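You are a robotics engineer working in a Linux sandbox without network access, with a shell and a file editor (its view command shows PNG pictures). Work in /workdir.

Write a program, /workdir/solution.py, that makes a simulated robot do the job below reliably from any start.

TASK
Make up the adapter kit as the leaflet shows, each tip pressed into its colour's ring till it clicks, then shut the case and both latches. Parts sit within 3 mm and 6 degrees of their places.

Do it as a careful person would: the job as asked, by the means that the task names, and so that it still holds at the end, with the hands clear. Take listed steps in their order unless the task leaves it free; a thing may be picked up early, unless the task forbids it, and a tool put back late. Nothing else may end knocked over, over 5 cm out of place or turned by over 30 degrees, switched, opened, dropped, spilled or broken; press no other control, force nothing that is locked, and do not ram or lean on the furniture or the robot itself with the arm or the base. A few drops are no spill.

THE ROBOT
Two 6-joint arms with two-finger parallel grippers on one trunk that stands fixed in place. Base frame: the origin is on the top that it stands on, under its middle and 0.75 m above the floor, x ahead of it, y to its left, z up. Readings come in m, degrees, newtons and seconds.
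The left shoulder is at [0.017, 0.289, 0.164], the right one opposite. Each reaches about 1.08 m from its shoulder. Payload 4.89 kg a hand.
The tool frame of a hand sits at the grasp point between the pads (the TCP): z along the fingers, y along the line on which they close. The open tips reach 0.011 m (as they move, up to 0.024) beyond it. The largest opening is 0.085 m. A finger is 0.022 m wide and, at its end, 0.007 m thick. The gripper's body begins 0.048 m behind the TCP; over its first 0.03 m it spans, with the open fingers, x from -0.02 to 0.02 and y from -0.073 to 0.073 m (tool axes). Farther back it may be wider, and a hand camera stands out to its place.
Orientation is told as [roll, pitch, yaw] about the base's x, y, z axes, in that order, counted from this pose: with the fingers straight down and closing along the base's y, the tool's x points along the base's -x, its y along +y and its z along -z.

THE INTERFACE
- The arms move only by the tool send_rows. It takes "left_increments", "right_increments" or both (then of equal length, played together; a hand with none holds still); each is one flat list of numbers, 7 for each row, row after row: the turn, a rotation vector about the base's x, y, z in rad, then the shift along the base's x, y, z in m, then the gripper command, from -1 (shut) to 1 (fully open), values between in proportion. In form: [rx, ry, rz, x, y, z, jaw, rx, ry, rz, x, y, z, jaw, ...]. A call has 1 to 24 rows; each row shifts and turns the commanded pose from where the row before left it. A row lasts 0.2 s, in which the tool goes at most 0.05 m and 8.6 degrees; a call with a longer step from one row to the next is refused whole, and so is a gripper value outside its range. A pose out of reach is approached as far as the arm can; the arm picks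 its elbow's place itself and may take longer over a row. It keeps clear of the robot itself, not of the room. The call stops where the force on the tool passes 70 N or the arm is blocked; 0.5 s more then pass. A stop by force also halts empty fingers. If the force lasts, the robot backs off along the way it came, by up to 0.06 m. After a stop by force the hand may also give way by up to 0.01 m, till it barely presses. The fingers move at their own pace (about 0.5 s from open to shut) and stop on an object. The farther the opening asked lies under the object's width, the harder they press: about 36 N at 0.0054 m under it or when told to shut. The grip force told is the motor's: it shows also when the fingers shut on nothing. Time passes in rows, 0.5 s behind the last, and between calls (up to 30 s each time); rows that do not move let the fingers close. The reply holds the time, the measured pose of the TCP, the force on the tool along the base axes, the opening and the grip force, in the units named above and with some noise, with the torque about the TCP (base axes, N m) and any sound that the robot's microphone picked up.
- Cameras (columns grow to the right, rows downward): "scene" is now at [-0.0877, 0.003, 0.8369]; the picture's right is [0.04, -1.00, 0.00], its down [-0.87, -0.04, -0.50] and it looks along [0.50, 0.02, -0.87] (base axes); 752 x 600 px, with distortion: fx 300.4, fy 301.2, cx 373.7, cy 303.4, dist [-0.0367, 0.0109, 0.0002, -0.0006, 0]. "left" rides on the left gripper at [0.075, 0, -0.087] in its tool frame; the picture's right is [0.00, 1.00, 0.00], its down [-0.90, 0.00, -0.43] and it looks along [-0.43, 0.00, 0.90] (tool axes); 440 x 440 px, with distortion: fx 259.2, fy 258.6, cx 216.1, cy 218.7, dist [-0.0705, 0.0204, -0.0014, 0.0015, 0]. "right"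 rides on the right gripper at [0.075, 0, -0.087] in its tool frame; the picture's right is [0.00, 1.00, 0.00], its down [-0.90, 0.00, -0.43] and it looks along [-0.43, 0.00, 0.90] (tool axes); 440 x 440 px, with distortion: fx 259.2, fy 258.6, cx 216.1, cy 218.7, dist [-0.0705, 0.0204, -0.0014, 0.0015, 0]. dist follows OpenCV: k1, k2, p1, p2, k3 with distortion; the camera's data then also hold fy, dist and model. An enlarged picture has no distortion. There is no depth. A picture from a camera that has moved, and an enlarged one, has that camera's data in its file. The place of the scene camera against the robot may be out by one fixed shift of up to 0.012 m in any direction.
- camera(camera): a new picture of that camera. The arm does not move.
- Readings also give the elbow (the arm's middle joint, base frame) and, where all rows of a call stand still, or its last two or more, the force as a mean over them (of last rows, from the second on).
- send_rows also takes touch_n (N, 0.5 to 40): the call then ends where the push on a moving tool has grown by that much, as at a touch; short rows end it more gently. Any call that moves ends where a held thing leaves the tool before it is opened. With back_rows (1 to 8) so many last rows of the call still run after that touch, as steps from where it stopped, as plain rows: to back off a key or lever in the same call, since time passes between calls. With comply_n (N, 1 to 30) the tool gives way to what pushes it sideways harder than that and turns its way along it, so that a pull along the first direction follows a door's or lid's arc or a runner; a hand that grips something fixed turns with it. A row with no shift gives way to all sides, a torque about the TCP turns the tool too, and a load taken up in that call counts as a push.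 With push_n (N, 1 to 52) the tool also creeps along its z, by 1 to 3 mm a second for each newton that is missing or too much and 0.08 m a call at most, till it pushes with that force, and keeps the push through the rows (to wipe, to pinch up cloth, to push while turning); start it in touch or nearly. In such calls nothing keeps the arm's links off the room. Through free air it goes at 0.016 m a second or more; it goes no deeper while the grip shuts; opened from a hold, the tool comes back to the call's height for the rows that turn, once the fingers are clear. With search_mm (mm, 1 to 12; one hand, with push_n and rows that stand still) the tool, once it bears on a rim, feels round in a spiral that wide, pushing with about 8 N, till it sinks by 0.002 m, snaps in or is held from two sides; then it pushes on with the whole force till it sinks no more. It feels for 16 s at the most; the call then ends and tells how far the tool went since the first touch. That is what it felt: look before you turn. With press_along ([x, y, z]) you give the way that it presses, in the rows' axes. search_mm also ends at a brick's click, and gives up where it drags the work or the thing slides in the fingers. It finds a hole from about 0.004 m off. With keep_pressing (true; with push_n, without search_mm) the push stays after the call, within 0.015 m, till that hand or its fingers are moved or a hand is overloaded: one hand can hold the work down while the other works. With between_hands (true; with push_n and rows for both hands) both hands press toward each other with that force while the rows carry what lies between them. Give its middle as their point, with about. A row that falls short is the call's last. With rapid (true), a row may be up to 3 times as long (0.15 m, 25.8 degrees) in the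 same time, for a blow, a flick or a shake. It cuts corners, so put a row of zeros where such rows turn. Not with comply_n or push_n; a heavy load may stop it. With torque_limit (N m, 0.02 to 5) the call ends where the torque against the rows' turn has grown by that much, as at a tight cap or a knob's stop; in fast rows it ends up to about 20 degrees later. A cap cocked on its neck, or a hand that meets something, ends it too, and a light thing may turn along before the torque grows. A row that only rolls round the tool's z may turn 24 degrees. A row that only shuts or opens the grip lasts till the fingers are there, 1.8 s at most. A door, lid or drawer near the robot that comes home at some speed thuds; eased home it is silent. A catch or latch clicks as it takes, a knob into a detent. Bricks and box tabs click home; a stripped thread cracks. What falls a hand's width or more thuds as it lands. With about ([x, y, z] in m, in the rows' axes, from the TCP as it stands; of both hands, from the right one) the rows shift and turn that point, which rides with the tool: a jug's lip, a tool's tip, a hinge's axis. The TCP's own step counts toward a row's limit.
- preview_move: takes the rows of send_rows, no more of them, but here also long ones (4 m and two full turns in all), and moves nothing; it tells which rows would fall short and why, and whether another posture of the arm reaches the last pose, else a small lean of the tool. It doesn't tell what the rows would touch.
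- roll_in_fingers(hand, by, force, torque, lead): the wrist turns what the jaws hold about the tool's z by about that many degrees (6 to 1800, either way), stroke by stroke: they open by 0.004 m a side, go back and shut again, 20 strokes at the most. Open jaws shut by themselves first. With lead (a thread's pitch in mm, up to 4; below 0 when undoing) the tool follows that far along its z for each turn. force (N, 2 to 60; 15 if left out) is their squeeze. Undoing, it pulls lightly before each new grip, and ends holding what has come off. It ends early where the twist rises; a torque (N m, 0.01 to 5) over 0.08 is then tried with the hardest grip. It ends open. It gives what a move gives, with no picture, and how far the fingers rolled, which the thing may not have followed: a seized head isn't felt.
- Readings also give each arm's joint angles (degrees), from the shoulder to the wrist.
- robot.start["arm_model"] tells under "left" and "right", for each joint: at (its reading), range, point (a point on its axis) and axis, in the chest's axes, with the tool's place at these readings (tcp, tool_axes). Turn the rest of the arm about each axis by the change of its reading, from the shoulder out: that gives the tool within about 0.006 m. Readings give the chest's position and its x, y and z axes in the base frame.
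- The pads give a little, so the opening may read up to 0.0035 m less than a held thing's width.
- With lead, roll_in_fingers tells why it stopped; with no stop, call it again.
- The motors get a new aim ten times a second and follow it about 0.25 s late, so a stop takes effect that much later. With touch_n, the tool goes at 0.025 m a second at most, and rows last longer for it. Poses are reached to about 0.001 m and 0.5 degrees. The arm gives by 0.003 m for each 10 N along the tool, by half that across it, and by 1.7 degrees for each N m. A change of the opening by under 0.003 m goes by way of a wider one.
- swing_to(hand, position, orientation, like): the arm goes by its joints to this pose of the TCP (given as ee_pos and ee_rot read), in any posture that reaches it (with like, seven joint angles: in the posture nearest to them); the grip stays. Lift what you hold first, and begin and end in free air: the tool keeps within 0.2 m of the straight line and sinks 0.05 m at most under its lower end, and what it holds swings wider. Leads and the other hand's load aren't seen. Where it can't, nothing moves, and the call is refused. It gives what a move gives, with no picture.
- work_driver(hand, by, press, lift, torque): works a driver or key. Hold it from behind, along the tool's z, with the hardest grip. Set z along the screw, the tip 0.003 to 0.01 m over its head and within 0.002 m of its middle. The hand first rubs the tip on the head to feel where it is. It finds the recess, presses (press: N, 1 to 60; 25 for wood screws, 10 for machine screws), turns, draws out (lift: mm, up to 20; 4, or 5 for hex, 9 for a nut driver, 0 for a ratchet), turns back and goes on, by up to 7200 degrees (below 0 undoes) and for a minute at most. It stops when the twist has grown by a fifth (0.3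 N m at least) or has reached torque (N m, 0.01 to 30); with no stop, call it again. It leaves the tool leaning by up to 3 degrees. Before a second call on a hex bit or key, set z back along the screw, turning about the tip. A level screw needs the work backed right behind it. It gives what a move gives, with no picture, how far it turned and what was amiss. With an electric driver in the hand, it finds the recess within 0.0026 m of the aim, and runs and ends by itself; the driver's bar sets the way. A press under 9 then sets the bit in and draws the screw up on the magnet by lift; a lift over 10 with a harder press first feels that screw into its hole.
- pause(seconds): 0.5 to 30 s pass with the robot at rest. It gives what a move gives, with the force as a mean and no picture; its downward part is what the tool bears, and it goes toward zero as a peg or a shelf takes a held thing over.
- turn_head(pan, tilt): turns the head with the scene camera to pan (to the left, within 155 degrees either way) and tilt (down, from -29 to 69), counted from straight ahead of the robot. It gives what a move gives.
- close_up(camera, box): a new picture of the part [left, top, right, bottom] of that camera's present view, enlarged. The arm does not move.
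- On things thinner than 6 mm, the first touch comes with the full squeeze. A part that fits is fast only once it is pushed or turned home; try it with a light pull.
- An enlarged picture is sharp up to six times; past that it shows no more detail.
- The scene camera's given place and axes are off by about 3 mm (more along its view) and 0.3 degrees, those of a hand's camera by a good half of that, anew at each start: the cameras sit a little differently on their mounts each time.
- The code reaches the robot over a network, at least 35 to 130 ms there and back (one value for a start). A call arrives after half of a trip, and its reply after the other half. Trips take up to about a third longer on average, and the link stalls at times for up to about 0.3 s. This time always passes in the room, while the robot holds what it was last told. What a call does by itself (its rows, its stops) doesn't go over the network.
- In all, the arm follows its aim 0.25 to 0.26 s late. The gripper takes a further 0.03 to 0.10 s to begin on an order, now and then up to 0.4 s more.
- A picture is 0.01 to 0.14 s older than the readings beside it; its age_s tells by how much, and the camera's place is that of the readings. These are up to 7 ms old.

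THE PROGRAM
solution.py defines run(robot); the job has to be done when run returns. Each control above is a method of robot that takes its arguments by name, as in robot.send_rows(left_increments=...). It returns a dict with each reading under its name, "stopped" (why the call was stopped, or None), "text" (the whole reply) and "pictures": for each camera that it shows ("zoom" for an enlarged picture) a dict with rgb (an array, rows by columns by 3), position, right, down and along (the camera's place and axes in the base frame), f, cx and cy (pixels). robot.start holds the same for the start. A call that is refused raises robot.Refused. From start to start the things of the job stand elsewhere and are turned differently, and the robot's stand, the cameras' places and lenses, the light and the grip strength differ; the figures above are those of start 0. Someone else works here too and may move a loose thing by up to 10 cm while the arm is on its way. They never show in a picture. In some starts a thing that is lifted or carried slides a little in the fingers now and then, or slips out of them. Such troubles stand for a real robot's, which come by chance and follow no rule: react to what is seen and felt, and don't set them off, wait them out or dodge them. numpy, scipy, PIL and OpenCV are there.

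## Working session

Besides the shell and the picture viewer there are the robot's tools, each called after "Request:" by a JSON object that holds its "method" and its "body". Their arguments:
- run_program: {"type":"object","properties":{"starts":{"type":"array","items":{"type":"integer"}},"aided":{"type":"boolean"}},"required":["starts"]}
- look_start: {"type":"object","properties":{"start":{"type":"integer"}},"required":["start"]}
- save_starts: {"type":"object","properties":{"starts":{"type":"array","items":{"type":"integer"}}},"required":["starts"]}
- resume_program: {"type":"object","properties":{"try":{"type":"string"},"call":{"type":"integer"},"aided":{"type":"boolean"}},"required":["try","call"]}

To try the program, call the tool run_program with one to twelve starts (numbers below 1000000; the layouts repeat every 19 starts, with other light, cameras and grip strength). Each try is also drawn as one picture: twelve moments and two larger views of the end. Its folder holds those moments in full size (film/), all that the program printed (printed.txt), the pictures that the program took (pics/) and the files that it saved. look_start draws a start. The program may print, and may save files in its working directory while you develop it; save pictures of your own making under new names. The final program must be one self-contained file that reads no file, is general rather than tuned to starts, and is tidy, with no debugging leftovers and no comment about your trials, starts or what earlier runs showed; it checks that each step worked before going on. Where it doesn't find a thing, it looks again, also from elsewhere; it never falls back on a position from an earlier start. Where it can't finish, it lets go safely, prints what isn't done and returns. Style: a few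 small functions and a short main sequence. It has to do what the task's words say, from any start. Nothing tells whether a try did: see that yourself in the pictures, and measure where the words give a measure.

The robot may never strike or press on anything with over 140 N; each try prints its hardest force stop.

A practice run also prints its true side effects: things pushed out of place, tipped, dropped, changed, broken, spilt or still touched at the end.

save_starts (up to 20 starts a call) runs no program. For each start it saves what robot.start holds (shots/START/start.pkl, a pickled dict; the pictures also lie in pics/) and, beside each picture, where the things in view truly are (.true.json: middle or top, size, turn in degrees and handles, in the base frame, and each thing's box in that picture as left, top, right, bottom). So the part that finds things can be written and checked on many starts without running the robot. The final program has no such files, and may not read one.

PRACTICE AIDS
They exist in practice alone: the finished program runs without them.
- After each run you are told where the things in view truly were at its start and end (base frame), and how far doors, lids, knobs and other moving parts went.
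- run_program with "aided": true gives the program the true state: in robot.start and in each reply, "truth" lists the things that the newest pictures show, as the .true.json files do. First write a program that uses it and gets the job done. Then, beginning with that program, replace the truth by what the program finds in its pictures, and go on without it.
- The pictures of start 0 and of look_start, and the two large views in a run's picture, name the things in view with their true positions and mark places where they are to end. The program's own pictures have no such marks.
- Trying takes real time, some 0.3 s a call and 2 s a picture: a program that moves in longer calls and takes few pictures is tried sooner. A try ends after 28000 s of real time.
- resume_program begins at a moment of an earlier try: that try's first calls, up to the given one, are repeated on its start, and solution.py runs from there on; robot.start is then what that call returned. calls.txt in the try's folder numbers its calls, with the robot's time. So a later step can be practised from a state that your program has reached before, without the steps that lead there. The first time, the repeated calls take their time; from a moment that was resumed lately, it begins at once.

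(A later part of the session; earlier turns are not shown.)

Request:
{"method": "run_program", "body": {"starts": [2,5,7,9,11,12,13,14,15,16,17,18], "aided": true}}

```text
start 2: the program ran to its end; ended at 1091 s after 573 calls; force stops 0; side effects: none; picture: runs/028_start2/film.png
truly, at the start (base frame, m): kit case middle [0.341, 0.066, 0.011], turned -94.0 degrees; white power brick middle [0.398, 0.32, 0.019], turned -88.0 degrees; tied white lead middle [0.327, 0.347, 0.016], turned -104.0 degrees; black car plug middle [0.258, 0.345, 0.016], turned -124.0 degrees; slant pin mains head middle [0.453, -0.178, 0.027], turned -67.0 degrees; round pin mains head middle [0.306, -0.138, 0.041], turned 25.0 degrees; flat pin mains head middle [0.239, -0.206, 0.034], turned 116.0 degrees; three pin mains head middle [0.205, -0.379, 0.021], turned 87.0 degrees; white barrel tip middle [0.425, -0.442, 0.006], turned 126.0 degrees; yellow barrel tip middle [0.304, -0.413, 0.017], turned -174.0 degrees; red barrel tip middle [0.456, -0.308, 0.017], turned 112.0 degrees; pink barrel tip middle [0.21, -0.334, 0.017], turned -137.0 degrees; purple barrel tip middle [0.444, -0.27, 0.017], turned -15.0 degrees; blue barrel tip middle [0.26, -0.453, 0.017], turned -107.0 degrees; teal barrel tip middle [0.45, -0.227, 0.017], turned -2.0 degrees; green barrel tip middle [0.357, -0.118, 0.017], turned -31.0 degrees
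truly, at the end (base frame, m): kit case middle [0.34, 0.066, 0.011], turned -94.0 degrees; white power brick middle [0.4, 0.131, 0.023], turned 87.0 degrees; slant pin mains head middle [0.327, 0.028, 0.027], turned -94.0 degrees; red barrel tip middle [0.281, 0.109, 0.026], turned -139.0 degrees; purple barrel tip middle [0.278, 0.057, 0.026], turned 71.0 degrees; teal barrel tip middle [0.274, 0.005, 0.026], turned 99.0 degrees
the UK has slipped out of the fingers
the fingers did not get hold of the pink
real 1743 cpu 197 calls 573 troubles 3

start 5: the program did not end by itself; ended at 175 s after 84 calls; force stops 0; side effects: none; picture: runs/028_start5/film.png
truly, at the start (base frame, m): kit case middle [0.354, 0.07, 0.011], turned -87.0 degrees; white power brick middle [0.35, 0.314, 0.019], turned 63.0 degrees; tied white lead middle [0.206, 0.434, 0.012], turned -85.0 degrees; black car plug middle [0.271, 0.347, 0.016], turned -92.0 degrees; slant pin mains head middle [0.311, -0.175, 0.035], turned -27.0 degrees; flat pin mains head middle [0.368, -0.338, 0.034], turned 52.0 degrees; white barrel tip middle [0.254, -0.123, 0.006], turned -73.0 degrees; yellow barrel tip middle [0.454, -0.179, 0.017], turned -166.0 degrees; orange barrel tip middle [0.215, -0.189, 0.017], turned -173.0 degrees; red barrel tip middle [0.202, -0.148, 0.017], turned -151.0 degrees; pink barrel tip middle [0.449, -0.337, 0.017], turned -7.0 degrees; purple barrel tip middle [0.345, -0.418, 0.017], turned 28.0 degrees; blue barrel tip middle [0.225, -0.116, 0.017], turned -157.0 degrees; green barrel tip middle [0.446, -0.47, 0.017], turned -42.0 degrees; black barrel tip middle [0.353, -0.122, 0.017], turned 153.0 degrees; kit case lid middle [0.52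, 0.078, 0.109], turned to 108.0 degrees (shut 0.0, open 108.0)
truly, at the end (base frame, m): kit case middle [0.354, 0.07, 0.011], turned -87.0 degrees; white power brick middle [0.35, 0.314, 0.019], turned 63.0 degrees; tied white lead middle [0.206, 0.434, 0.012], turned -85.0 degrees; black car plug middle [0.271, 0.347, 0.016], turned -92.0 degrees; slant pin mains head middle [0.311, -0.175, 0.035], turned -27.0 degrees; flat pin mains head middle [0.368, -0.338, 0.034], turned 52.0 degrees; white barrel tip middle [0.254, -0.123, 0.006], turned -73.0 degrees; yellow barrel tip middle [0.454, -0.179, 0.017], turned -166.0 degrees; orange barrel tip middle [0.215, -0.189, 0.017], turned -173.0 degrees; red barrel tip middle [0.202, -0.148, 0.017], turned -151.0 degrees; pink barrel tip middle [0.449, -0.337, 0.017], turned -7.0 degrees; purple barrel tip middle [0.345, -0.418, 0.017], turned 28.0 degrees; blue barrel tip middle [0.225, -0.116, 0.017], turned -157.0 degrees; teal barrel tip middle [0.297, -0.412, 0.017], turned 45.0 degrees; green barrel tip middle [0.446, -0.47, 0.017], turned -42.0 degrees; black barrel tip middle [0.353, -0.122, 0.017], turned 153.0 degrees
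truly, parts that move: kit case lid turns from 0 (shut) to 108 (open) degrees: 108 at the start, 108 to 108 on the way, 108 at the end; left orange latch turns from 0 (shut) to 80 (open) degrees: 80 at the start, 80 to 80 on the way, 80 at the end; right orange latch turns from 0 (shut) to 80 (open) degrees: 80 at the start, 80 to 80 on the way, 80 at the end

start 7: the program ran to its end; ended at 469 s after 197 calls; force stops 0; side effects: none; picture: runs/028_start7/film.png
truly, at the start (base frame, m): kit case middle [0.355, 0.05, 0.011], turned -90.0 degrees; white power brick middle [0.383, 0.342, 0.019], turned -84.0 degrees; tied white lead middle [0.315, 0.332, 0.016], turned -87.0 degrees; black car plug middle [0.463, 0.384, 0.012], turned -93.0 degrees; slant pin mains head middle [0.471, -0.345, 0.017], turned -97.0 degrees; round pin mains head middle [0.429, -0.28, 0.041], turned 138.0 degrees; flat pin mains head middle [0.205, -0.38, 0.018], turned 49.0 degrees; three pin mains head middle [0.358, -0.313, 0.037], turned 13.0 degrees; white barrel tip middle [0.216, -0.059, 0.006], turned 96.0 degrees; yellow barrel tip middle [0.273, -0.417, 0.017], turned -9.0 degrees; orange barrel tip middle [0.424, -0.399, 0.017], turned -71.0 degrees; red barrel tip middle [0.352, -0.372, 0.017], turned 38.0 degrees; pink barrel tip middle [0.454, -0.149, 0.006], turned 88.0 degrees; purple barrel tip middle [0.392, -0.383, 0.017], turned -141.0 degrees; blue barrel tip middle [0.454, -0.197, 0.017], turned 163.0 degrees; teal barrel tip middle [0.196, -0.272, 0.006], turned 90.0 degrees
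truly, at the end (base frame, m): kit case middle [0.351, 0.054, 0.011], turned -90.0 degrees; white power brick middle [0.406, 0.121, 0.023], turned 90.0 degrees; tied white lead middle [0.407, -0.016, 0.02], turned 90.0 degrees; black car plug middle [0.463, 0.384, 0.012], turned -93.0 degrees; slant pin mains head middle [0.471, -0.345, 0.017], turned -97.0 degrees; round pin mains head middle [0.342, 0.165, 0.033], turned -91.0 degrees; flat pin mains head middle [0.342, 0.064, 0.026], turned -91.0 degrees; three pin mains head middle [0.341, 0.115, 0.029], turned -90.0 degrees; white barrel tip middle [0.216, -0.059, 0.006], turned 96.0 degrees; yellow barrel tip middle [0.273, -0.417, 0.017], turned -9.0 degrees; orange barrel tip middle [0.424, -0.399, 0.017], turned -71.0 degrees; red barrel tip middle [0.352, -0.372, 0.017], turned 38.0 degrees; pink barrel tip middle [0.454, -0.149, 0.006], turned 88.0 degrees; purple barrel tip middle [0.392, -0.383, 0.017], turned -141.0 degrees; blue barrel tip middle [0.454, -0.197, 0.017], turned 163.0 degrees; teal barrel tip middle [0.196, -0.272, 0.006], turned 90.0 degrees
there is no way to get at: AU
there is no way to get at: AU
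there is no way to get at: AU
there is no way to get at: AU
a step of the leaflet cannot be finished
Not done: AU, car plug, pink, red, orange, yellow, white, black, green, teal, blue, purple, lid, first latch, second latch
real 753 cpu 111 calls 197 troubles 1

start 9: the program ran to its end; ended at 476 s after 189 calls; force stops 0; side effects: none; picture: runs/028_start9/film.png
truly, at the start (base frame, m): kit case middle [0.275, 0.067, 0.011], turned 165.0 degrees; white power brick middle [0.425, 0.309, 0.019], turned -88.0 degrees; tied white lead middle [0.356, 0.304, 0.016], turned -91.0 degrees; black car plug middle [0.27, 0.336, 0.016], turned 93.0 degrees; slant pin mains head middle [0.451, -0.211, 0.028], turned -69.0 degrees; round pin mains head middle [0.383, -0.178, 0.041], turned -90.0 degrees; flat pin mains head middle [0.307, -0.409, 0.018], turned 131.0 degrees; three pin mains head middle [0.395, -0.391, 0.021], turned -154.0 degrees; white barrel tip middle [0.454, -0.375, 0.006], turned 179.0 degrees; yellow barrel tip middle [0.43, -0.443, 0.017], turned -159.0 degrees; orange barrel tip middle [0.425, -0.106, 0.017], turned 118.0 degrees; red barrel tip middle [0.465, -0.054, 0.017], turned 119.0 degrees; purple barrel tip middle [0.21, -0.22, 0.017], turned -146.0 degrees; blue barrel tip middle [0.201, -0.19, 0.017], turned -77.0 degrees; teal barrel tip middle [0.205, -0.27, 0.017], turned -123.0 degrees; green barrel tip middle [0.395, -0.11, 0.006], turned 176.0 degrees
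truly, at the end (base frame, m): kit case middle [0.275, 0.067, 0.011], turned 165.0 degrees; white power brick middle [0.425, 0.309, 0.019], turned -88.0 degrees; tied white lead middle [0.356, 0.304, 0.016], turned -91.0 degrees; black car plug middle [0.27, 0.336, 0.016], turned 93.0 degrees; slant pin mains head middle [0.451, -0.211, 0.028], turned -69.0 degrees; round pin mains head middle [0.383, -0.178, 0.041], turned -90.0 degrees; flat pin mains head middle [0.307, -0.409, 0.018], turned 131.0 degrees; three pin mains head middle [0.395, -0.391, 0.021], turned -154.0 degrees; white barrel tip middle [0.454, -0.375, 0.006], turned 179.0 degrees; yellow barrel tip middle [0.43, -0.443, 0.017], turned -159.0 degrees; orange barrel tip middle [0.425, -0.106, 0.017], turned 118.0 degrees; red barrel tip middle [0.465, -0.054, 0.017], turned 119.0 degrees; pink barrel tip middle [0.21, -0.304, 0.017], turned 131.0 degrees; purple barrel tip middle [0.21, -0.22, 0.017], turned -146.0 degrees; blue barrel tip middle [0.201, -0.19, 0.017], turned -77.0 degrees; teal barrel tip middle [0.205, -0.27, 0.017], turned -123.0 degrees
no place to look from
Not done: lead, brick, UK, EU, US, AU, car plug, pink, red, orange, yellow, white, black, green, teal, blue, purple, lid, first latch, second latch
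real 740 cpu 129 calls 189 troubles 2

start 11: the program ran to its end; ended at 961 s after 505 calls; force stops 0; side effects: none; picture: runs/028_start11/film.png
truly, at the start (base frame, m): kit case middle [0.323, 0.059, 0.011], turned -96.0 degrees; white power brick middle [0.39, 0.334, 0.019], turned -106.0 degrees; tied white lead middle [0.323, 0.35, 0.016], turned -109.0 degrees; black car plug middle [0.245, 0.333, 0.016], turned 171.0 degrees; slant pin mains head middle [0.327, -0.268, 0.035], turned -111.0 degrees; round pin mains head middle [0.416, -0.181, 0.041], turned -139.0 degrees; flat pin mains head middle [0.377, -0.331, 0.034], turned -175.0 degrees; three pin mains head middle [0.244, -0.261, 0.037], turned -142.0 degrees; white barrel tip middle [0.215, -0.211, 0.006], turned 174.0 degrees; yellow barrel tip middle [0.444, -0.389, 0.017], turned 28.0 degrees; orange barrel tip middle [0.295, -0.119, 0.017], turned 78.0 degrees; red barrel tip middle [0.26, -0.383, 0.017], turned -87.0 degrees; pink barrel tip middle [0.225, -0.122, 0.017], turned 165.0 degrees; purple barrel tip middle [0.354, -0.402, 0.017], turned -46.0 degrees; blue barrel tip middle [0.451, -0.327, 0.006], turned 73.0 degrees; green barrel tip middle [0.347, -0.11, 0.006], turned 7.0 degrees
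truly, at the end (base frame, m): kit case middle [0.323, 0.059, 0.011], turned -96.0 degrees; white power brick middle [0.386, 0.121, 0.023], turned 84.0 degrees; round pin mains head middle [0.325, 0.17, 0.033], turned 84.0 degrees; black barrel tip middle [0.249, -0.05, 0.026], turned -69.0 degrees
real 1592 cpu 143 calls 505 troubles 0

start 12: the program did not end by itself; ended at 295 s after 145 calls; force stops 0; side effects: none; picture: runs/028_start12/film.png
truly, at the start (base frame, m): kit case middle [0.309, 0.117, 0.011], turned -91.0 degrees; white power brick middle [0.329, 0.402, 0.019], turned -82.0 degrees; tied white lead middle [0.261, 0.39, 0.016], turned -85.0 degrees; black car plug middle [0.18, 0.366, 0.016], turned 103.0 degrees; slant pin mains head middle [0.237, -0.063, 0.019], turned -2.0 degrees; round pin mains head middle [0.408, -0.229, 0.033], turned -133.0 degrees; flat pin mains head middle [0.202, -0.161, 0.034], turned -118.0 degrees; three pin mains head middle [0.265, -0.341, 0.029], turned 51.0 degrees; white barrel tip middle [0.397, -0.396, 0.006], turned 21.0 degrees; yellow barrel tip middle [0.304, -0.071, 0.017], turned -105.0 degrees; orange barrel tip middle [0.178, 0.148, 0.017], turned 78.0 degrees; pink barrel tip middle [0.389, -0.331, 0.017], turned 77.0 degrees; purple barrel tip middle [0.156, -0.141, 0.017], turned -31.0 degrees; blue barrel tip middle [0.154, -0.195, 0.017], turned -12.0 degrees; teal barrel tip middle [0.157, -0.261, 0.017], turned 127.0 degrees; green barrel tip middle [0.355, -0.326, 0.017], turned 73.0 degrees
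truly, at the end (base frame, m): kit case middle [0.309, 0.117, 0.011], turned -91.0 degrees; white power brick middle [0.366, 0.183, 0.023], turned 89.0 degrees; tied white lead middle [0.362, 0.047, 0.02], turned -91.0 degrees; black car plug middle [0.18, 0.366, 0.016], turned 103.0 degrees; slant pin mains head middle [0.237, -0.063, 0.019], turned -2.0 degrees; round pin mains head middle [0.408, -0.229, 0.033], turned -133.0 degrees; flat pin mains head middle [0.202, -0.161, 0.034], turned -118.0 degrees; three pin mains head middle [0.301, 0.178, 0.029], turned -91.0 degrees; white barrel tip middle [0.397, -0.396, 0.006], turned 21.0 degrees; yellow barrel tip middle [0.304, -0.071, 0.017], turned -105.0 degrees; orange barrel tip middle [0.178, 0.148, 0.017], turned 78.0 degrees; red barrel tip middle [0.206, -0.343, 0.006], turned -179.0 degrees; pink barrel tip middle [0.389, -0.331, 0.017], turned 77.0 degrees; purple barrel tip middle [0.156, -0.141, 0.017], turned -31.0 degrees; blue barrel tip middle [0.154, -0.195, 0.017], turned -12.0 degrees; teal barrel tip middle [0.157, -0.261, 0.017], turned 127.0 degrees

start 13: the program ran to its end; ended at 520 s after 251 calls; force stops 0; side effects: none; picture: runs/028_start13/film.png
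truly, at the start (base frame, m): kit case middle [0.284, 0.104, 0.011], turned -87.0 degrees; white power brick middle [0.333, 0.376, 0.019], turned -86.0 degrees; tied white lead middle [0.218, 0.405, 0.016], turned 65.0 degrees; black car plug middle [0.419, 0.306, 0.012], turned 60.0 degrees; slant pin mains head middle [0.326, -0.297, 0.035], turned -149.0 degrees; round pin mains head middle [0.406, -0.102, 0.033], turned 31.0 degrees; flat pin mains head middle [0.248, -0.231, 0.034], turned -107.0 degrees; three pin mains head middle [0.271, -0.122, 0.037], turned -175.0 degrees; yellow barrel tip middle [0.152, -0.201, 0.017], turned -131.0 degrees; orange barrel tip middle [0.253, -0.387, 0.017], turned -23.0 degrees; red barrel tip middle [0.403, -0.247, 0.017], turned 87.0 degrees; pink barrel tip middle [0.203, -0.372, 0.017], turned -117.0 degrees; purple barrel tip middle [0.409, -0.324, 0.017], turned 178.0 degrees; blue barrel tip middle [0.153, -0.082, 0.017], turned -161.0 degrees; teal barrel tip middle [0.355, -0.384, 0.017], turned 18.0 degrees; green barrel tip middle [0.412, -0.157, 0.017], turned 42.0 degrees
truly, at the end (base frame, m): kit case middle [0.284, 0.101, 0.011], turned -87.0 degrees; white power brick middle [0.335, 0.172, 0.023], turned 93.0 degrees; tied white lead middle [0.342, 0.034, 0.02], turned 93.0 degrees; black car plug middle [0.417, 0.302, 0.011], turned 54.0 degrees; slant pin mains head middle [0.276, 0.062, 0.027], turned -87.0 degrees; round pin mains head middle [0.268, 0.211, 0.033], turned -87.0 degrees; flat pin mains head middle [0.273, 0.113, 0.026], turned -87.0 degrees; three pin mains head middle [0.271, 0.162, 0.029], turned -87.0 degrees; white barrel tip middle [0.193, -0.343, 0.006], turned -177.0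 degrees; yellow barrel tip middle [0.152, -0.201, 0.017], turned -131.0 degrees; orange barrel tip middle [0.253, -0.387, 0.017], turned -23.0 degrees; red barrel tip middle [0.403, -0.247, 0.017], turned 87.0 degrees; pink barrel tip middle [0.203, -0.372, 0.017], turned -117.0 degrees; purple barrel tip middle [0.409, -0.324, 0.017], turned 178.0 degrees; blue barrel tip middle [0.153, -0.082, 0.017], turned -161.0 degrees; teal barrel tip middle [0.355, -0.384, 0.017], turned 18.0 degrees
the fingers did not get hold of the car plug
the fingers did not get hold of the car plug
the fingers did not get hold of the car plug
the fingers did not get hold of the car plug
a step of the leaflet cannot be finished
Not done: car plug, pink, red, orange, yellow, white, black, green, teal, blue, purple, lid, first latch, second latch
real 798 cpu 84 calls 251 troubles 5

start 14: the program ran to its end; ended at 940 s after 474 calls; force stops 0; side effects: none; picture: runs/028_start14/film.png
truly, at the start (base frame, m): kit case middle [0.305, 0.1, 0.011], turned -90.0 degrees; white power brick middle [0.358, 0.404, 0.019], turned -89.0 degrees; tied white lead middle [0.289, 0.4, 0.016], turned -92.0 degrees; black car plug middle [0.206, 0.283, 0.012], turned -11.0 degrees; slant pin mains head middle [0.256, -0.108, 0.035], turned -131.0 degrees; round pin mains head middle [0.151, -0.329, 0.03], turned -158.0 degrees; flat pin mains head middle [0.332, -0.304, 0.034], turned -75.0 degrees; three pin mains head middle [0.409, -0.219, 0.027], turned 178.0 degrees; yellow barrel tip middle [0.195, -0.07, 0.017], turned -114.0 degrees; orange barrel tip middle [0.158, -0.254, 0.017], turned 170.0 degrees; purple barrel tip middle [0.394, -0.302, 0.017],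 turned 37.0 degrees; blue barrel tip middle [0.205, -0.12, 0.023], turned -90.0 degrees; teal barrel tip middle [0.154, -0.057, 0.017], turned 100.0 degrees; green barrel tip middle [0.158, -0.021, 0.017], turned 154.0 degrees; black barrel tip middle [0.307, -0.361, 0.017], turned 15.0 degrees; kit case lid middle [0.471, 0.1, 0.109], turned to 108.0 degrees (shut 0.0, open 108.0)
truly, at the end (base frame, m): kit case middle [0.305, 0.1, 0.011], turned -90.0 degrees; three pin mains head middle [0.296, 0.162, 0.029], turned -90.0 degrees; purple barrel tip middle [0.243, 0.087, 0.026], turned 125.0 degrees
truly, parts that move: kit case lid turns from 0 (shut) to 108 (open) degrees: 108 at the start, 108 to 108 on the way, 108 at the end; right orange latch turns from 0 (shut) to 80 (open) degrees: 80 at the start, 0.2 to 80 on the way, 0.2 at the end; left orange latch turns from 0 (shut) to 80 (open) degrees: 80 at the start, 0.2 to 80 on the way, 0.2 at the end
real 1590 cpu 191 calls 474 troubles 0

start 15: the program ran to its end; ended at 851 s after 418 calls; force stops 0; side effects: none; picture: runs/028_start15/film.png
truly, at the start (base frame, m): kit case middle [0.305, 0.1, 0.011], turned -90.0 degrees; white power brick middle [0.355, 0.402, 0.019], turned -104.0 degrees; tied white lead middle [0.272, 0.398, 0.016], turned 76.0 degrees; black car plug middle [0.232, 0.441, 0.016], turned -102.0 degrees; slant pin mains head middle [0.164, -0.046, 0.019], turned -16.0 degrees; round pin mains head middle [0.247, -0.222, 0.041], turned -106.0 degrees; flat pin mains head middle [0.324, -0.119, 0.034], turned -162.0 degrees; three pin mains head middle [0.251, -0.37, 0.021], turned 31.0 degrees; white barrel tip middle [0.205, -0.162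, 0.023], turned -90.0 degrees; yellow barrel tip middle [0.385, -0.074, 0.017], turned 170.0 degrees; orange barrel tip middle [0.158, -0.196, 0.017], turned -18.0 degrees; red barrel tip middle [0.152, -0.141, 0.017], turned 65.0 degrees; pink barrel tip middle [0.155, 0.045, 0.017], turned -144.0 degrees; teal barrel tip middle [0.24, -0.066, 0.017], turned -97.0 degrees; green barrel tip middle [0.355, -0.349, 0.017], turned -41.0 degrees; black barrel tip middle [0.41, -0.196, 0.006], turned 86.0 degrees
truly, at the end (base frame, m): kit case middle [0.305, 0.098, 0.011], turned -90.0 degrees; white power brick middle [0.36, 0.166, 0.023], turned 90.0 degrees; tied white lead middle [0.36, 0.029, 0.02], turned 90.0 degrees; black car plug middle [0.296, -0.002, 0.02], turned -90.0 degrees; slant pin mains head middle [0.295, 0.059, 0.027], turned -90.0 degrees; round pin mains head middle [0.295, 0.209, 0.033], turned -89.0 degrees; flat pin mains head middle [0.295, 0.109, 0.026], turned 90.0 degrees; three pin mains head middle [0.296, 0.159, 0.029], turned -89.0 degrees; white barrel tip middle [0.243, 0.215, 0.026], turned -103.0 degrees; yellow barrel tip middle [0.243, 0.188, 0.026], turned -160.0 degrees; orange barrel tip middle [0.243, 0.162, 0.026], turned 59.0 degrees; red barrel tip middle [0.243, 0.136, 0.026], turned -70.0 degrees; pink barrel tip middle [0.244, 0.11, 0.026], turned -153.0 degrees; purple barrel tip middle [0.3, -0.143, 0.022], turned -135.0 degrees; blue barrel tip middle [0.244, 0.058, 0.026], turned -174.0 degrees; teal barrel tip middle [0.244, 0.032, 0.026], turned -100.0 degrees
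the purple has slipped out of the fingers
the fingers did not get hold of the purple
the fingers did not get hold of the purple
the fingers did not get hold of the purple
the fingers did not get hold of the purple
a step of the leaflet cannot be finished
Not done: purple, lid, first latch, second latch
real 1387 cpu 167 calls 418 troubles 7

start 16: the program did not end by itself; ended at 159 s after 69 calls; force stops 0; side effects: none; picture: runs/028_start16/film.png
truly, at the start (base frame, m): kit case middle [0.305, 0.1, 0.011], turned -90.0 degrees; white power brick middle [0.423, 0.433, 0.015], turned -92.0 degrees; tied white lead middle [0.266, 0.386, 0.016], turned -95.0 degrees; black car plug middle [0.207, 0.398, 0.016], turned -90.0 degrees; slant pin mains head middle [0.408, -0.193, 0.019], turned -88.0 degrees; round pin mains head middle [0.297, -0.296, 0.041], turned -93.0 degrees; three pin mains head middle [0.266, -0.13, 0.037], turned -80.0 degrees; white barrel tip middle [0.151, -0.257, 0.006], turned -83.0 degrees; yellow barrel tip middle [0.323, -0.406, 0.017], turned -106.0 degrees; orange barrel tip middle [0.409, -0.123, 0.017], turned -163.0 degrees; red barrel tip middle [0.156, -0.188, 0.017], turned 17.0 degrees; pink barrel tip middle [0.22, -0.068, 0.006], turned -4.0 degrees; purple barrel tip middle [0.375, -0.339, 0.017], turned -170.0 degrees; blue barrel tip middle [0.35, -0.074, 0.017], turned 140.0 degrees; green barrel tip middle [0.306, -0.358, 0.017], turned -77.0 degrees; black barrel tip middle [0.188, -0.067, 0.017], turned -62.0 degrees
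truly, at the end (base frame, m): kit case middle [0.305, 0.1, 0.011], turned -90.0 degrees; white power brick middle [0.423, 0.433, 0.015], turned -92.0 degrees; tied white lead middle [0.266, 0.386, 0.016], turned -95.0 degrees; black car plug middle [0.207, 0.398, 0.016], turned -90.0 degrees; slant pin mains head middle [0.408, -0.193, 0.019], turned -88.0 degrees; round pin mains head middle [0.297, -0.296, 0.041], turned -93.0 degrees; flat pin mains head middle [0.173, -0.348, 0.018], turned 111.0 degrees; three pin mains head middle [0.266, -0.13, 0.037], turned -80.0 degrees; white barrel tip middle [0.151, -0.257, 0.006], turned -83.0 degrees; yellow barrel tip middle [0.323, -0.406, 0.017], turned -106.0 degrees; orange barrel tip middle [0.409, -0.123, 0.017], turned -163.0 degrees; red barrel tip middle [0.156, -0.188, 0.017], turned 17.0 degrees; pink barrel tip middle [0.22, -0.068, 0.006], turned -4.0 degrees; purple barrel tip middle [0.375, -0.339, 0.017], turned -170.0 degrees; blue barrel tip middle [0.35, -0.074, 0.017], turned 140.0 degrees; teal barrel tip middle [0.252, -0.41, 0.017], turned -121.0 degrees

start 17: the program ran to its end; ended at 886 s after 484 calls; force stops 0; side effects: none; picture: runs/028_start17/film.png
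truly, at the start (base frame, m): kit case middle [0.355, 0.05, 0.011], turned -90.0 degrees; white power brick middle [0.401, 0.369, 0.019], turned -74.0 degrees; tied white lead middle [0.298, 0.338, 0.016], turned 61.0 degrees; black car plug middle [0.219, 0.423, 0.012], turned -163.0 degrees; slant pin mains head middle [0.451, -0.146, 0.028], turned 37.0 degrees; round pin mains head middle [0.414, -0.298, 0.041], turned 137.0 degrees; flat pin mains head middle [0.25, -0.395, 0.018], turned -73.0 degrees; three pin mains head middle [0.331, -0.239, 0.037], turned -95.0 degrees; white barrel tip middle [0.255, -0.213, 0.023], turned -143.0 degrees; yellow barrel tip middle [0.45, -0.354, 0.017], turned -95.0 degrees; orange barrel tip middle [0.363, -0.464, 0.017], turned -55.0 degrees; red barrel tip middle [0.308, -0.383, 0.017], turned 123.0 degrees; purple barrel tip middle [0.356, -0.115, 0.017], turned -7.0 degrees; blue barrel tip middle [0.224, 0.023, 0.017], turned -155.0 degrees; teal barrel tip middle [0.206, -0.176, 0.017], turned -70.0 degrees; green barrel tip middle [0.486, -0.317, 0.017], turned 156.0 degrees
truly, at the end (base frame, m): kit case middle [0.354, 0.05, 0.011], turned -90.0 degrees; slant pin mains head middle [0.344, 0.011, 0.027], turned -90.0 degrees; round pin mains head middle [0.343, 0.161, 0.033], turned 90.0 degrees; three pin mains head middle [0.344, 0.11, 0.029], turned -89.0 degrees; yellow barrel tip middle [0.292, 0.141, 0.026], turned 7.0 degrees; purple barrel tip middle [0.292, 0.037, 0.026], turned -2.0 degrees; green barrel tip middle [0.293, -0.041, 0.026], turned 97.0 degrees
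the fingers did not get hold of the pink
the fingers did not get hold of the teal
real 1465 cpu 162 calls 484 troubles 2

start 18: the program ran to its end; ended at 989 s after 517 calls; force stops 0; side effects: none; picture: runs/028_start18/film.png
truly, at the start (base frame, m): kit case middle [0.355, 0.1, 0.011], turned -90.0 degrees; white power brick middle [0.43, 0.402, 0.019], turned -78.0 degrees; black car plug middle [0.281, 0.356, 0.016], turned -88.0 degrees; slant pin mains head middle [0.458, -0.214, 0.024], turned -90.0 degrees; round pin mains head middle [0.296, -0.195, 0.041], turned -60.0 degrees; three pin mains head middle [0.351, -0.29, 0.037], turned 80.0 degrees; yellow barrel tip middle [0.388, -0.068, 0.017], turned -46.0 degrees; orange barrel tip middle [0.311, -0.078, 0.017], turned 0.0 degrees; red barrel tip middle [0.374, -0.342, 0.017], turned 123.0 degrees; pink barrel tip middle [0.341, -0.064, 0.006], turned -3.0 degrees; purple barrel tip middle [0.227, -0.037, 0.017], turned -24.0 degrees; blue barrel tip middle [0.215, -0.227, 0.017], turned -83.0 degrees; teal barrel tip middle [0.208, -0.16, 0.006], turned 79.0 degrees; green barrel tip middle [0.328, -0.369, 0.017], turned 109.0 degrees; black barrel tip middle [0.2, -0.098, 0.017], turned 128.0 degrees; kit case lid middle [0.521, 0.1, 0.109], turned to 108.0 degrees (shut 0.0, open 108.0)
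truly, at the end (base frame, m): kit case middle [0.354, 0.102, 0.011], turned -90.0 degrees
truly, parts that move: kit case lid turns from 0 (shut) to 108 (open) degrees: 108 at the start, 108 to 108 on the way, 108 at the end; right orange latch turns from 0 (shut) to 80 (open) degrees: 80 at the start, 0.2 to 80 on the way, 0.2 at the end; left orange latch turns from 0 (shut) to 80 (open) degrees: 80 at the start, 0.2 to 80 on the way, 0.2 at the end
the fingers did not get hold of the white
real 1627 cpu 138 calls 517 troubles 1
```

```bash
cd /workdir/runs; for s in 5 12 16; do echo "== $s"; tail -n 5 028_start$s/printed.txt | cut -c1-300; tail -n 2 028_start$s/log.txt | cut -c1-200; tail -n 2 028_start$s/calls.txt; done; dmesg 2>/dev/null | tail -5; free -m; cat /sys/fs/cgroup/memory.max /sys/fs/cgroup/memory.events 2>/dev/null; df -h /workdir | tail -1
```

```text
== 5
  84  175     found green 0.72 truth-belief [0.3, 0.6, 0.5] tilt 0/0 yaw -42.0/116
  84  175 inspect (_,green,[448.0 -471.7 19.0 y120 t0]) -> (0.724,green,[445.7 -470.6 21.5 y116 t0],..) 
83 175.2 s send_rows
84 175.3 s close_up
== 12
 145  294     rate UK 0.74
 145  294 seat_part (_,left,UK,_) -> None 
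144 294.5 s send_rows
145 294.6 s close_up
== 16
  69  159     found red 0.59 truth-belief [0.1, -0.3, 0.5] tilt 0/0 yaw 17.0/150
  69  159 inspect (_,red,[156.8 -188.2 19.0 y150 t0]) -> (0.587,red,[155.9 -187.7 21.5 y150 t0],..) 
68 158.7 s send_rows
69 158.8 s close_up
               total        used        free      shared  buff/cache   available
Mem:            3984         304        3744          13         120        3680
Swap:              0           0           0
/dev/vda        252G  4.2G   77G   6% /
```

```bash
cd /workdir/runs; echo "== 9"; grep -v "^ *[0-9]* *[0-9]*     found" 028_start9/log.txt | tail -n 32 | cut -c1-170; echo "== 13"; grep -n "car plug" 028_start13/log.txt | cut -c1-190 | head -40
```

```text
== 9
 110  271 recognise ((orange),(_,_),[425.2 -107.9 19.0 y30 t0],..) -> ((0.533,orange,[425.2 -105.5 21.5 y33 t0],..),0.169) 
 110  271 inspect (_,orange,[425.2 -107.9 19.0 y30 t0]) -> (0.533,orange,[425.2 -105.5 21.5 y33 t0],..) 
 114  279 recognise ((black),(_,_),[421.9 246.2 19.0 y30 t0],..) -> ((0.1,black,[435.8 229.9 10.1 y-32 t137],..),0.072) 
 117  288 recognise ((black),(_,_,_),[421.9 246.2 19.0 y30 t0],..) -> ((0.104,black,[425.6 231.2 15.0 y-96 t90],..),0.02) 
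 117  288 inspect (_,black,[421.9 246.2 19.0 y30 t0]) -> None 
 121  296 recognise ((black),(_,_),[376.2 -1.1 19.0 y90 t0],..) -> ((0.253,black,[375.5 2.8 23.1 y168 t32],..),0.089) 
 123  301 recognise ((black),(_,_,_),[376.2 -1.1 19.0 y90 t0],..) -> ((0.115,black,[378.0 -4.7 22.9 y91 t131],..),0.001) 
 123  301 inspect (_,black,[376.2 -1.1 19.0 y90 t0]) -> None 4s
 130  316 recognise ((black),(_,_),[65.1 -483.4 19.0 y150 t0],..) -> ((0.087,black,[60.5 -473.7 48.6 y-78 t120],..),0.019) 
 132  322 recognise ((black),(_,_,_),[65.1 -483.4 19.0 y150 t0],..) -> ((0.074,black,[55.6 -470.5 38.0 y-85 t137],..),0.009) 
 132  322 inspect (_,black,[65.1 -483.4 19.0 y150 t0]) -> None 
 137  333 recognise ((black),(_,_),[90.8 -480.7 19.0 y0 t0],..) -> ((0.271,black,[112.0 -480.7 54.7 y105 t134],..),0.078) 
 139  337 recognise ((black),(_,_,_),[112.0 -480.7 54.7 y105 t134],..) -> ((0.247,black,[112.0 -479.2 52.9 y-69 t50],..),0.004) 3s
 139  337 inspect (_,black,[90.8 -480.7 19.0 y0 t0]) -> None 6s
 151  354 recognise ((black),(_,_),[95.2 -360.2 19.0 y150 t0],..) -> ((0.271,black,[105.7 -372.0 26.0 y140 t54],..),0.016) 
 154  365 recognise ((black),(_,_,_),[105.7 -372.0 26.0 y140 t54],..) -> ((0.271,black,[111.8 -376.3 25.2 y-121 t99],..),0.045) 3s
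 156  371 recognise ((black),(_,_,_,_),[111.8 -376.3 25.2 y-121 t99],..) -> ((0.276,black,[115.2 -381.2 24.8 y-131 t97],..),0.059) 4s
 158  378 recognise ((black),..,[115.2 -381.2 24.8 y-131 t97],..) -> ((0.229,black,[115.4 -381.5 24.9 y-136 t95],..),0.037) 5s
 158  378 inspect (_,black,[95.2 -360.2 19.0 y150 t0]) -> None 16s
 164  396 recognise ((black),(_,_),[114.1 -373.4 19.0 y150 t0],..) -> ((0.377,black,[107.2 -372.3 27.4 y119 t31],..),0.088) 
 166  401 recognise ((black),(_,_,_),[107.2 -372.3 27.4 y119 t31],..) -> ((0.288,black,[112.6 -377.7 25.6 y78 t94],..),0.026) 3s
 168  407 recognise ((black),(_,_,_,_),[112.6 -377.7 25.6 y78 t94],..) -> ((0.305,black,[112.8 -377.8 25.6 y50 t93],..),0.025) 4s
 170  414 recognise ((black),..,[112.8 -377.8 25.6 y50 t93],..) -> ((0.285,black,[103.5 -368.0 27.2 y115 t85],..),0.011) 6s
 170  414 inspect (_,black,[114.1 -373.4 19.0 y150 t0]) -> None 17s
 179  438 recognise ((black),(_,_),[359.6 -178.9 19.0 y90 t0],..) -> ((0.283,black,[365.0 -184.0 25.4 y-113 t80],..),0.052) 
 181  448 recognise ((black),(_,_,_),[365.0 -184.0 25.4 y-113 t80],..) -> ((0.0,black,[369.6 -182.9 23.1 y172 t91],..),0.0) 
 181  448 inspect (_,black,[359.6 -178.9 19.0 y90 t0]) -> None 6s
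 185  456 recognise ((black),(_,_),[369.5 -199.7 19.0 y150 t0],..) -> ((0.185,black,[379.7 -202.9 17.4 y154 t133],..),0.029) 
 188  467 recognise ((black),(_,_,_),[369.5 -199.7 19.0 y150 t0],..) -> ((0.181,black,[385.5 -202.8 16.6 y24 t99],..),0.017) 3s
 188  467 inspect (_,black,[369.5 -199.7 19.0 y150 t0]) -> None 6s
 188  467 inspect (_,green,[390.6 -113.9 19.0 y90 t0]) TROUBLE no place to look from
 188  467 survey (_,..) TROUBLE no place to look from
== 13
20:  53  108 recognise ((car plug),(_,_),[416.9 301.4 16.0 y60 t0],..) -> ((0.63,car plug,[418.5 305.6 11.5 y60 t0],..),0.393) 
21:  53  108     found car plug 0.63 truth-belief [0.6, 0.6, 0.5] tilt 0/0 yaw 60.0/60
22:  53  108 inspect (_,car plug,[416.9 301.4 16.0 y60 t0]) -> (0.63,car plug,[418.5 305.6 11.5 y60 t0],..) 
187: 204  422 choose (_,car plug) -> (Plan(left 0.5+2.0+1.0 p20 w38 o52),False) 
188: 204  422 next_move (_,(car plug)) -> (car plug,Plan(left 0.5+2.0+1.0 p20 w38 o52),False) 
189: 207  432     fit shows car plug [0.6, -0.0, -0.0] [-0.0, 0.0, 0.6] [0.48] truth-belief [0.6, 0.6, 0.5] tilt 0/0 yaw 60.0/60
190: 207  432     rate car plug 0.53
194: 216  446 recognise ((car plug),(_,_),[418.5 305.6 11.5 y60 t0],..) -> ((0.673,car plug,[417.0 304.1 11.5 y57 t0],..),0.554) 
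195: 216  446     found car plug 0.67 truth-belief [0.1, 0.0, 0.5] tilt 0/0 yaw 57.0/57
196: 216  446 inspect (_,car plug,[418.5 305.6 11.5 y60 t0]) -> (0.673,car plug,[417.0 304.1 11.5 y57 t0],..) 
197: 216  446 take (_,car plug,Plan(left 0.5+2.0+1.0 p20 w38 o52)) TROUBLE the fingers did not get hold of the car plug
198: 216  446 choose (_,car plug) -> (Plan(right 0.5+2.7+1.1 p145 w38 o46),False) 
199: 216  446 next_move (_,(car plug)) -> (car plug,Plan(right 0.5+2.7+1.1 p145 w38 o46),False) 
200: 220  461     fit shows car plug [0.5, -0.2, 0.0] [0.0, 0.0, -0.3] [0.69] truth-belief [0.1, 0.0, 0.5] tilt 0/0 yaw 57.0/57
201: 220  461     rate car plug 0.63
205: 228  470 recognise ((car plug),(_,_),[417.0 304.1 11.5 y57 t0],..) -> ((0.71,car plug,[416.9 303.5 11.5 y56 t0],..),0.618) 
206: 228  470     found car plug 0.71 truth-belief [0.2, 0.7, 0.5] tilt 0/0 yaw 56.0/56
207: 228  470 inspect (_,car plug,[417.0 304.1 11.5 y57 t0]) -> (0.71,car plug,[416.9 303.5 11.5 y56 t0],..) 
208: 228  470 take (_,car plug,Plan(right 0.5+2.7+1.1 p145 w38 o46)) TROUBLE the fingers did not get hold of the car plug
209: 228  470 choose (_,car plug) -> (Plan(right 0.7+3.0+1.7 p145 w38 o52),False) 3s
210: 228  470 next_move (_,(car plug)) -> (car plug,Plan(right 0.7+3.0+1.7 p145 w38 o52),False) 3s
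211: 230  477     fit shows car plug [-0.1, 0.0, -0.0] [-0.0, -0.0, 0.1] [0.65] truth-belief [0.2, 0.7, 0.5] tilt 0/0 yaw 56.0/56
212: 230  477     rate car plug 0.63
216: 238  485 recognise ((car plug),(_,_),[416.9 303.5 11.5 y56 t0],..) -> ((0.704,car plug,[416.2 302.7 11.5 y55 t0],..),0.624) 
217: 238  485     found car plug 0.7 truth-belief [0.9, 0.5, -0.5] tilt 0/0 yaw 55.0/55
218: 238  485 inspect (_,car plug,[416.9 303.5 11.5 y56 t0]) -> (0.704,car plug,[416.2 302.7 11.5 y55 t0],..) 
219: 238  485 take (_,car plug,Plan(right 0.7+3.0+1.7 p145 w38 o52)) TROUBLE the fingers did not get hold of the car plug
220: 238  485 choose (_,car plug) -> (Plan(left 2.5+2.0+0.6 p90 w38 o52),False) 4s
221: 238  485 next_move (_,(car plug)) -> (car plug,Plan(left 2.5+2.0+0.6 p90 w38 o52),False) 4s
222: 241  500     fit shows car plug [0.1, -0.3, -0.0] [-0.0, -0.0, -0.2] [0.52] truth-belief [0.9, 0.5, -0.5] tilt 0/0 yaw 55.0/55
223: 241  500     rate car plug 0.56
227: 250  515 recognise ((car plug),(_,_),[416.2 302.7 11.5 y55 t0],..) -> ((0.685,car plug,[416.7 302.1 11.5 y54 t0],..),0.685) 
228: 250  515     found car plug 0.68 truth-belief [0.4, 0.1, -0.5] tilt 0/0 yaw 54.0/54
229: 250  515 inspect (_,car plug,[416.2 302.7 11.5 y55 t0]) -> (0.685,car plug,[416.7 302.1 11.5 y54 t0],..) 
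230: 250  515 take (_,car plug,Plan(left 2.5+2.0+0.6 p90 w38 o52)) TROUBLE the fingers did not get hold of the car plug
231: 250  515 pack (_,(car plug)) TROUBLE a step of the leaflet cannot be finished
```

```bash
cd /workdir/dev; ls; wc -l src/*.py tails/*.py; ls /workdir /workdir/runs | head -80
```

```text
ba.py
ba2.py
ba3.py
build.sh
cal.pkl
cal7.npy
calls.py
common.py
diag.py
ed.py
evalcal.py
evalflow.py
evalhand.py
evalhand2.py
evalplan.py
evalrec.py
gethand.py
getworld.py
hand27.pkl
kit.py
lens.py
lib0.py
mcdrop.py
misses.py
misses2.py
misses3.py
misses4.py
mkcal.py
mkworlds.py
mock.py
near.py
ov.py
ovt.py
rec.pkl
replay.py
sheet.py
sheet2.py
src
src_0830
t1.py
tails
top.py
tune.py
   230 src/10_geometry.py
   132 src/20_kit.py
    78 src/30_vision.py
    85 src/32_fit.py
   248 src/34_find.py
   101 src/36_survey.py
   166 src/40_motion.py
   205 src/50_world.py
   202 src/60_plan.py
   283 src/70_steps.py
    43 tails/collect.py
    55 tails/dbg.py
    12 tails/extra.py
    36 tails/full.py
    26 tails/selfcol.py
    32 tails/selfcol2.py
     8 tails/survey.py
    36 tails/t.py
    37 tails/touch.py
  2015 total
/workdir:
__pycache__
dev
out
pics
runs
shots
solution.py
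start0

/workdir/runs:
002_start1
003_start0
004_start3
005_start3
006_start3
007_start6
008_start11
009_start14
010_start14
011_start14
012_start14
013_start14
014_start14
015_start0
016_start1
016_start2
016_start3
016_start4
016_start5
016_start6
016_start7
016_start8
016_start9
017_start10
017_start11
017_start12
017_start13
017_start14
017_start15
017_start16
017_start17
017_start18
018_start18
018_start7
019_start0
019_start14
019_start18
019_start7
020_start18
021_start18
022_start14
022_start18
023_start0
023_start9
024_start0
024_start4
024_start9
025_start5
026_start0
026_start2
027_start0
027_start1
027_start10
027_start13
027_start16
027_start3
027_start4
027_start5
027_start6
027_start7
027_start8
027_start9
028_start11
028_start12
028_start13
028_start14
028_start15
028_start16
028_start17
```

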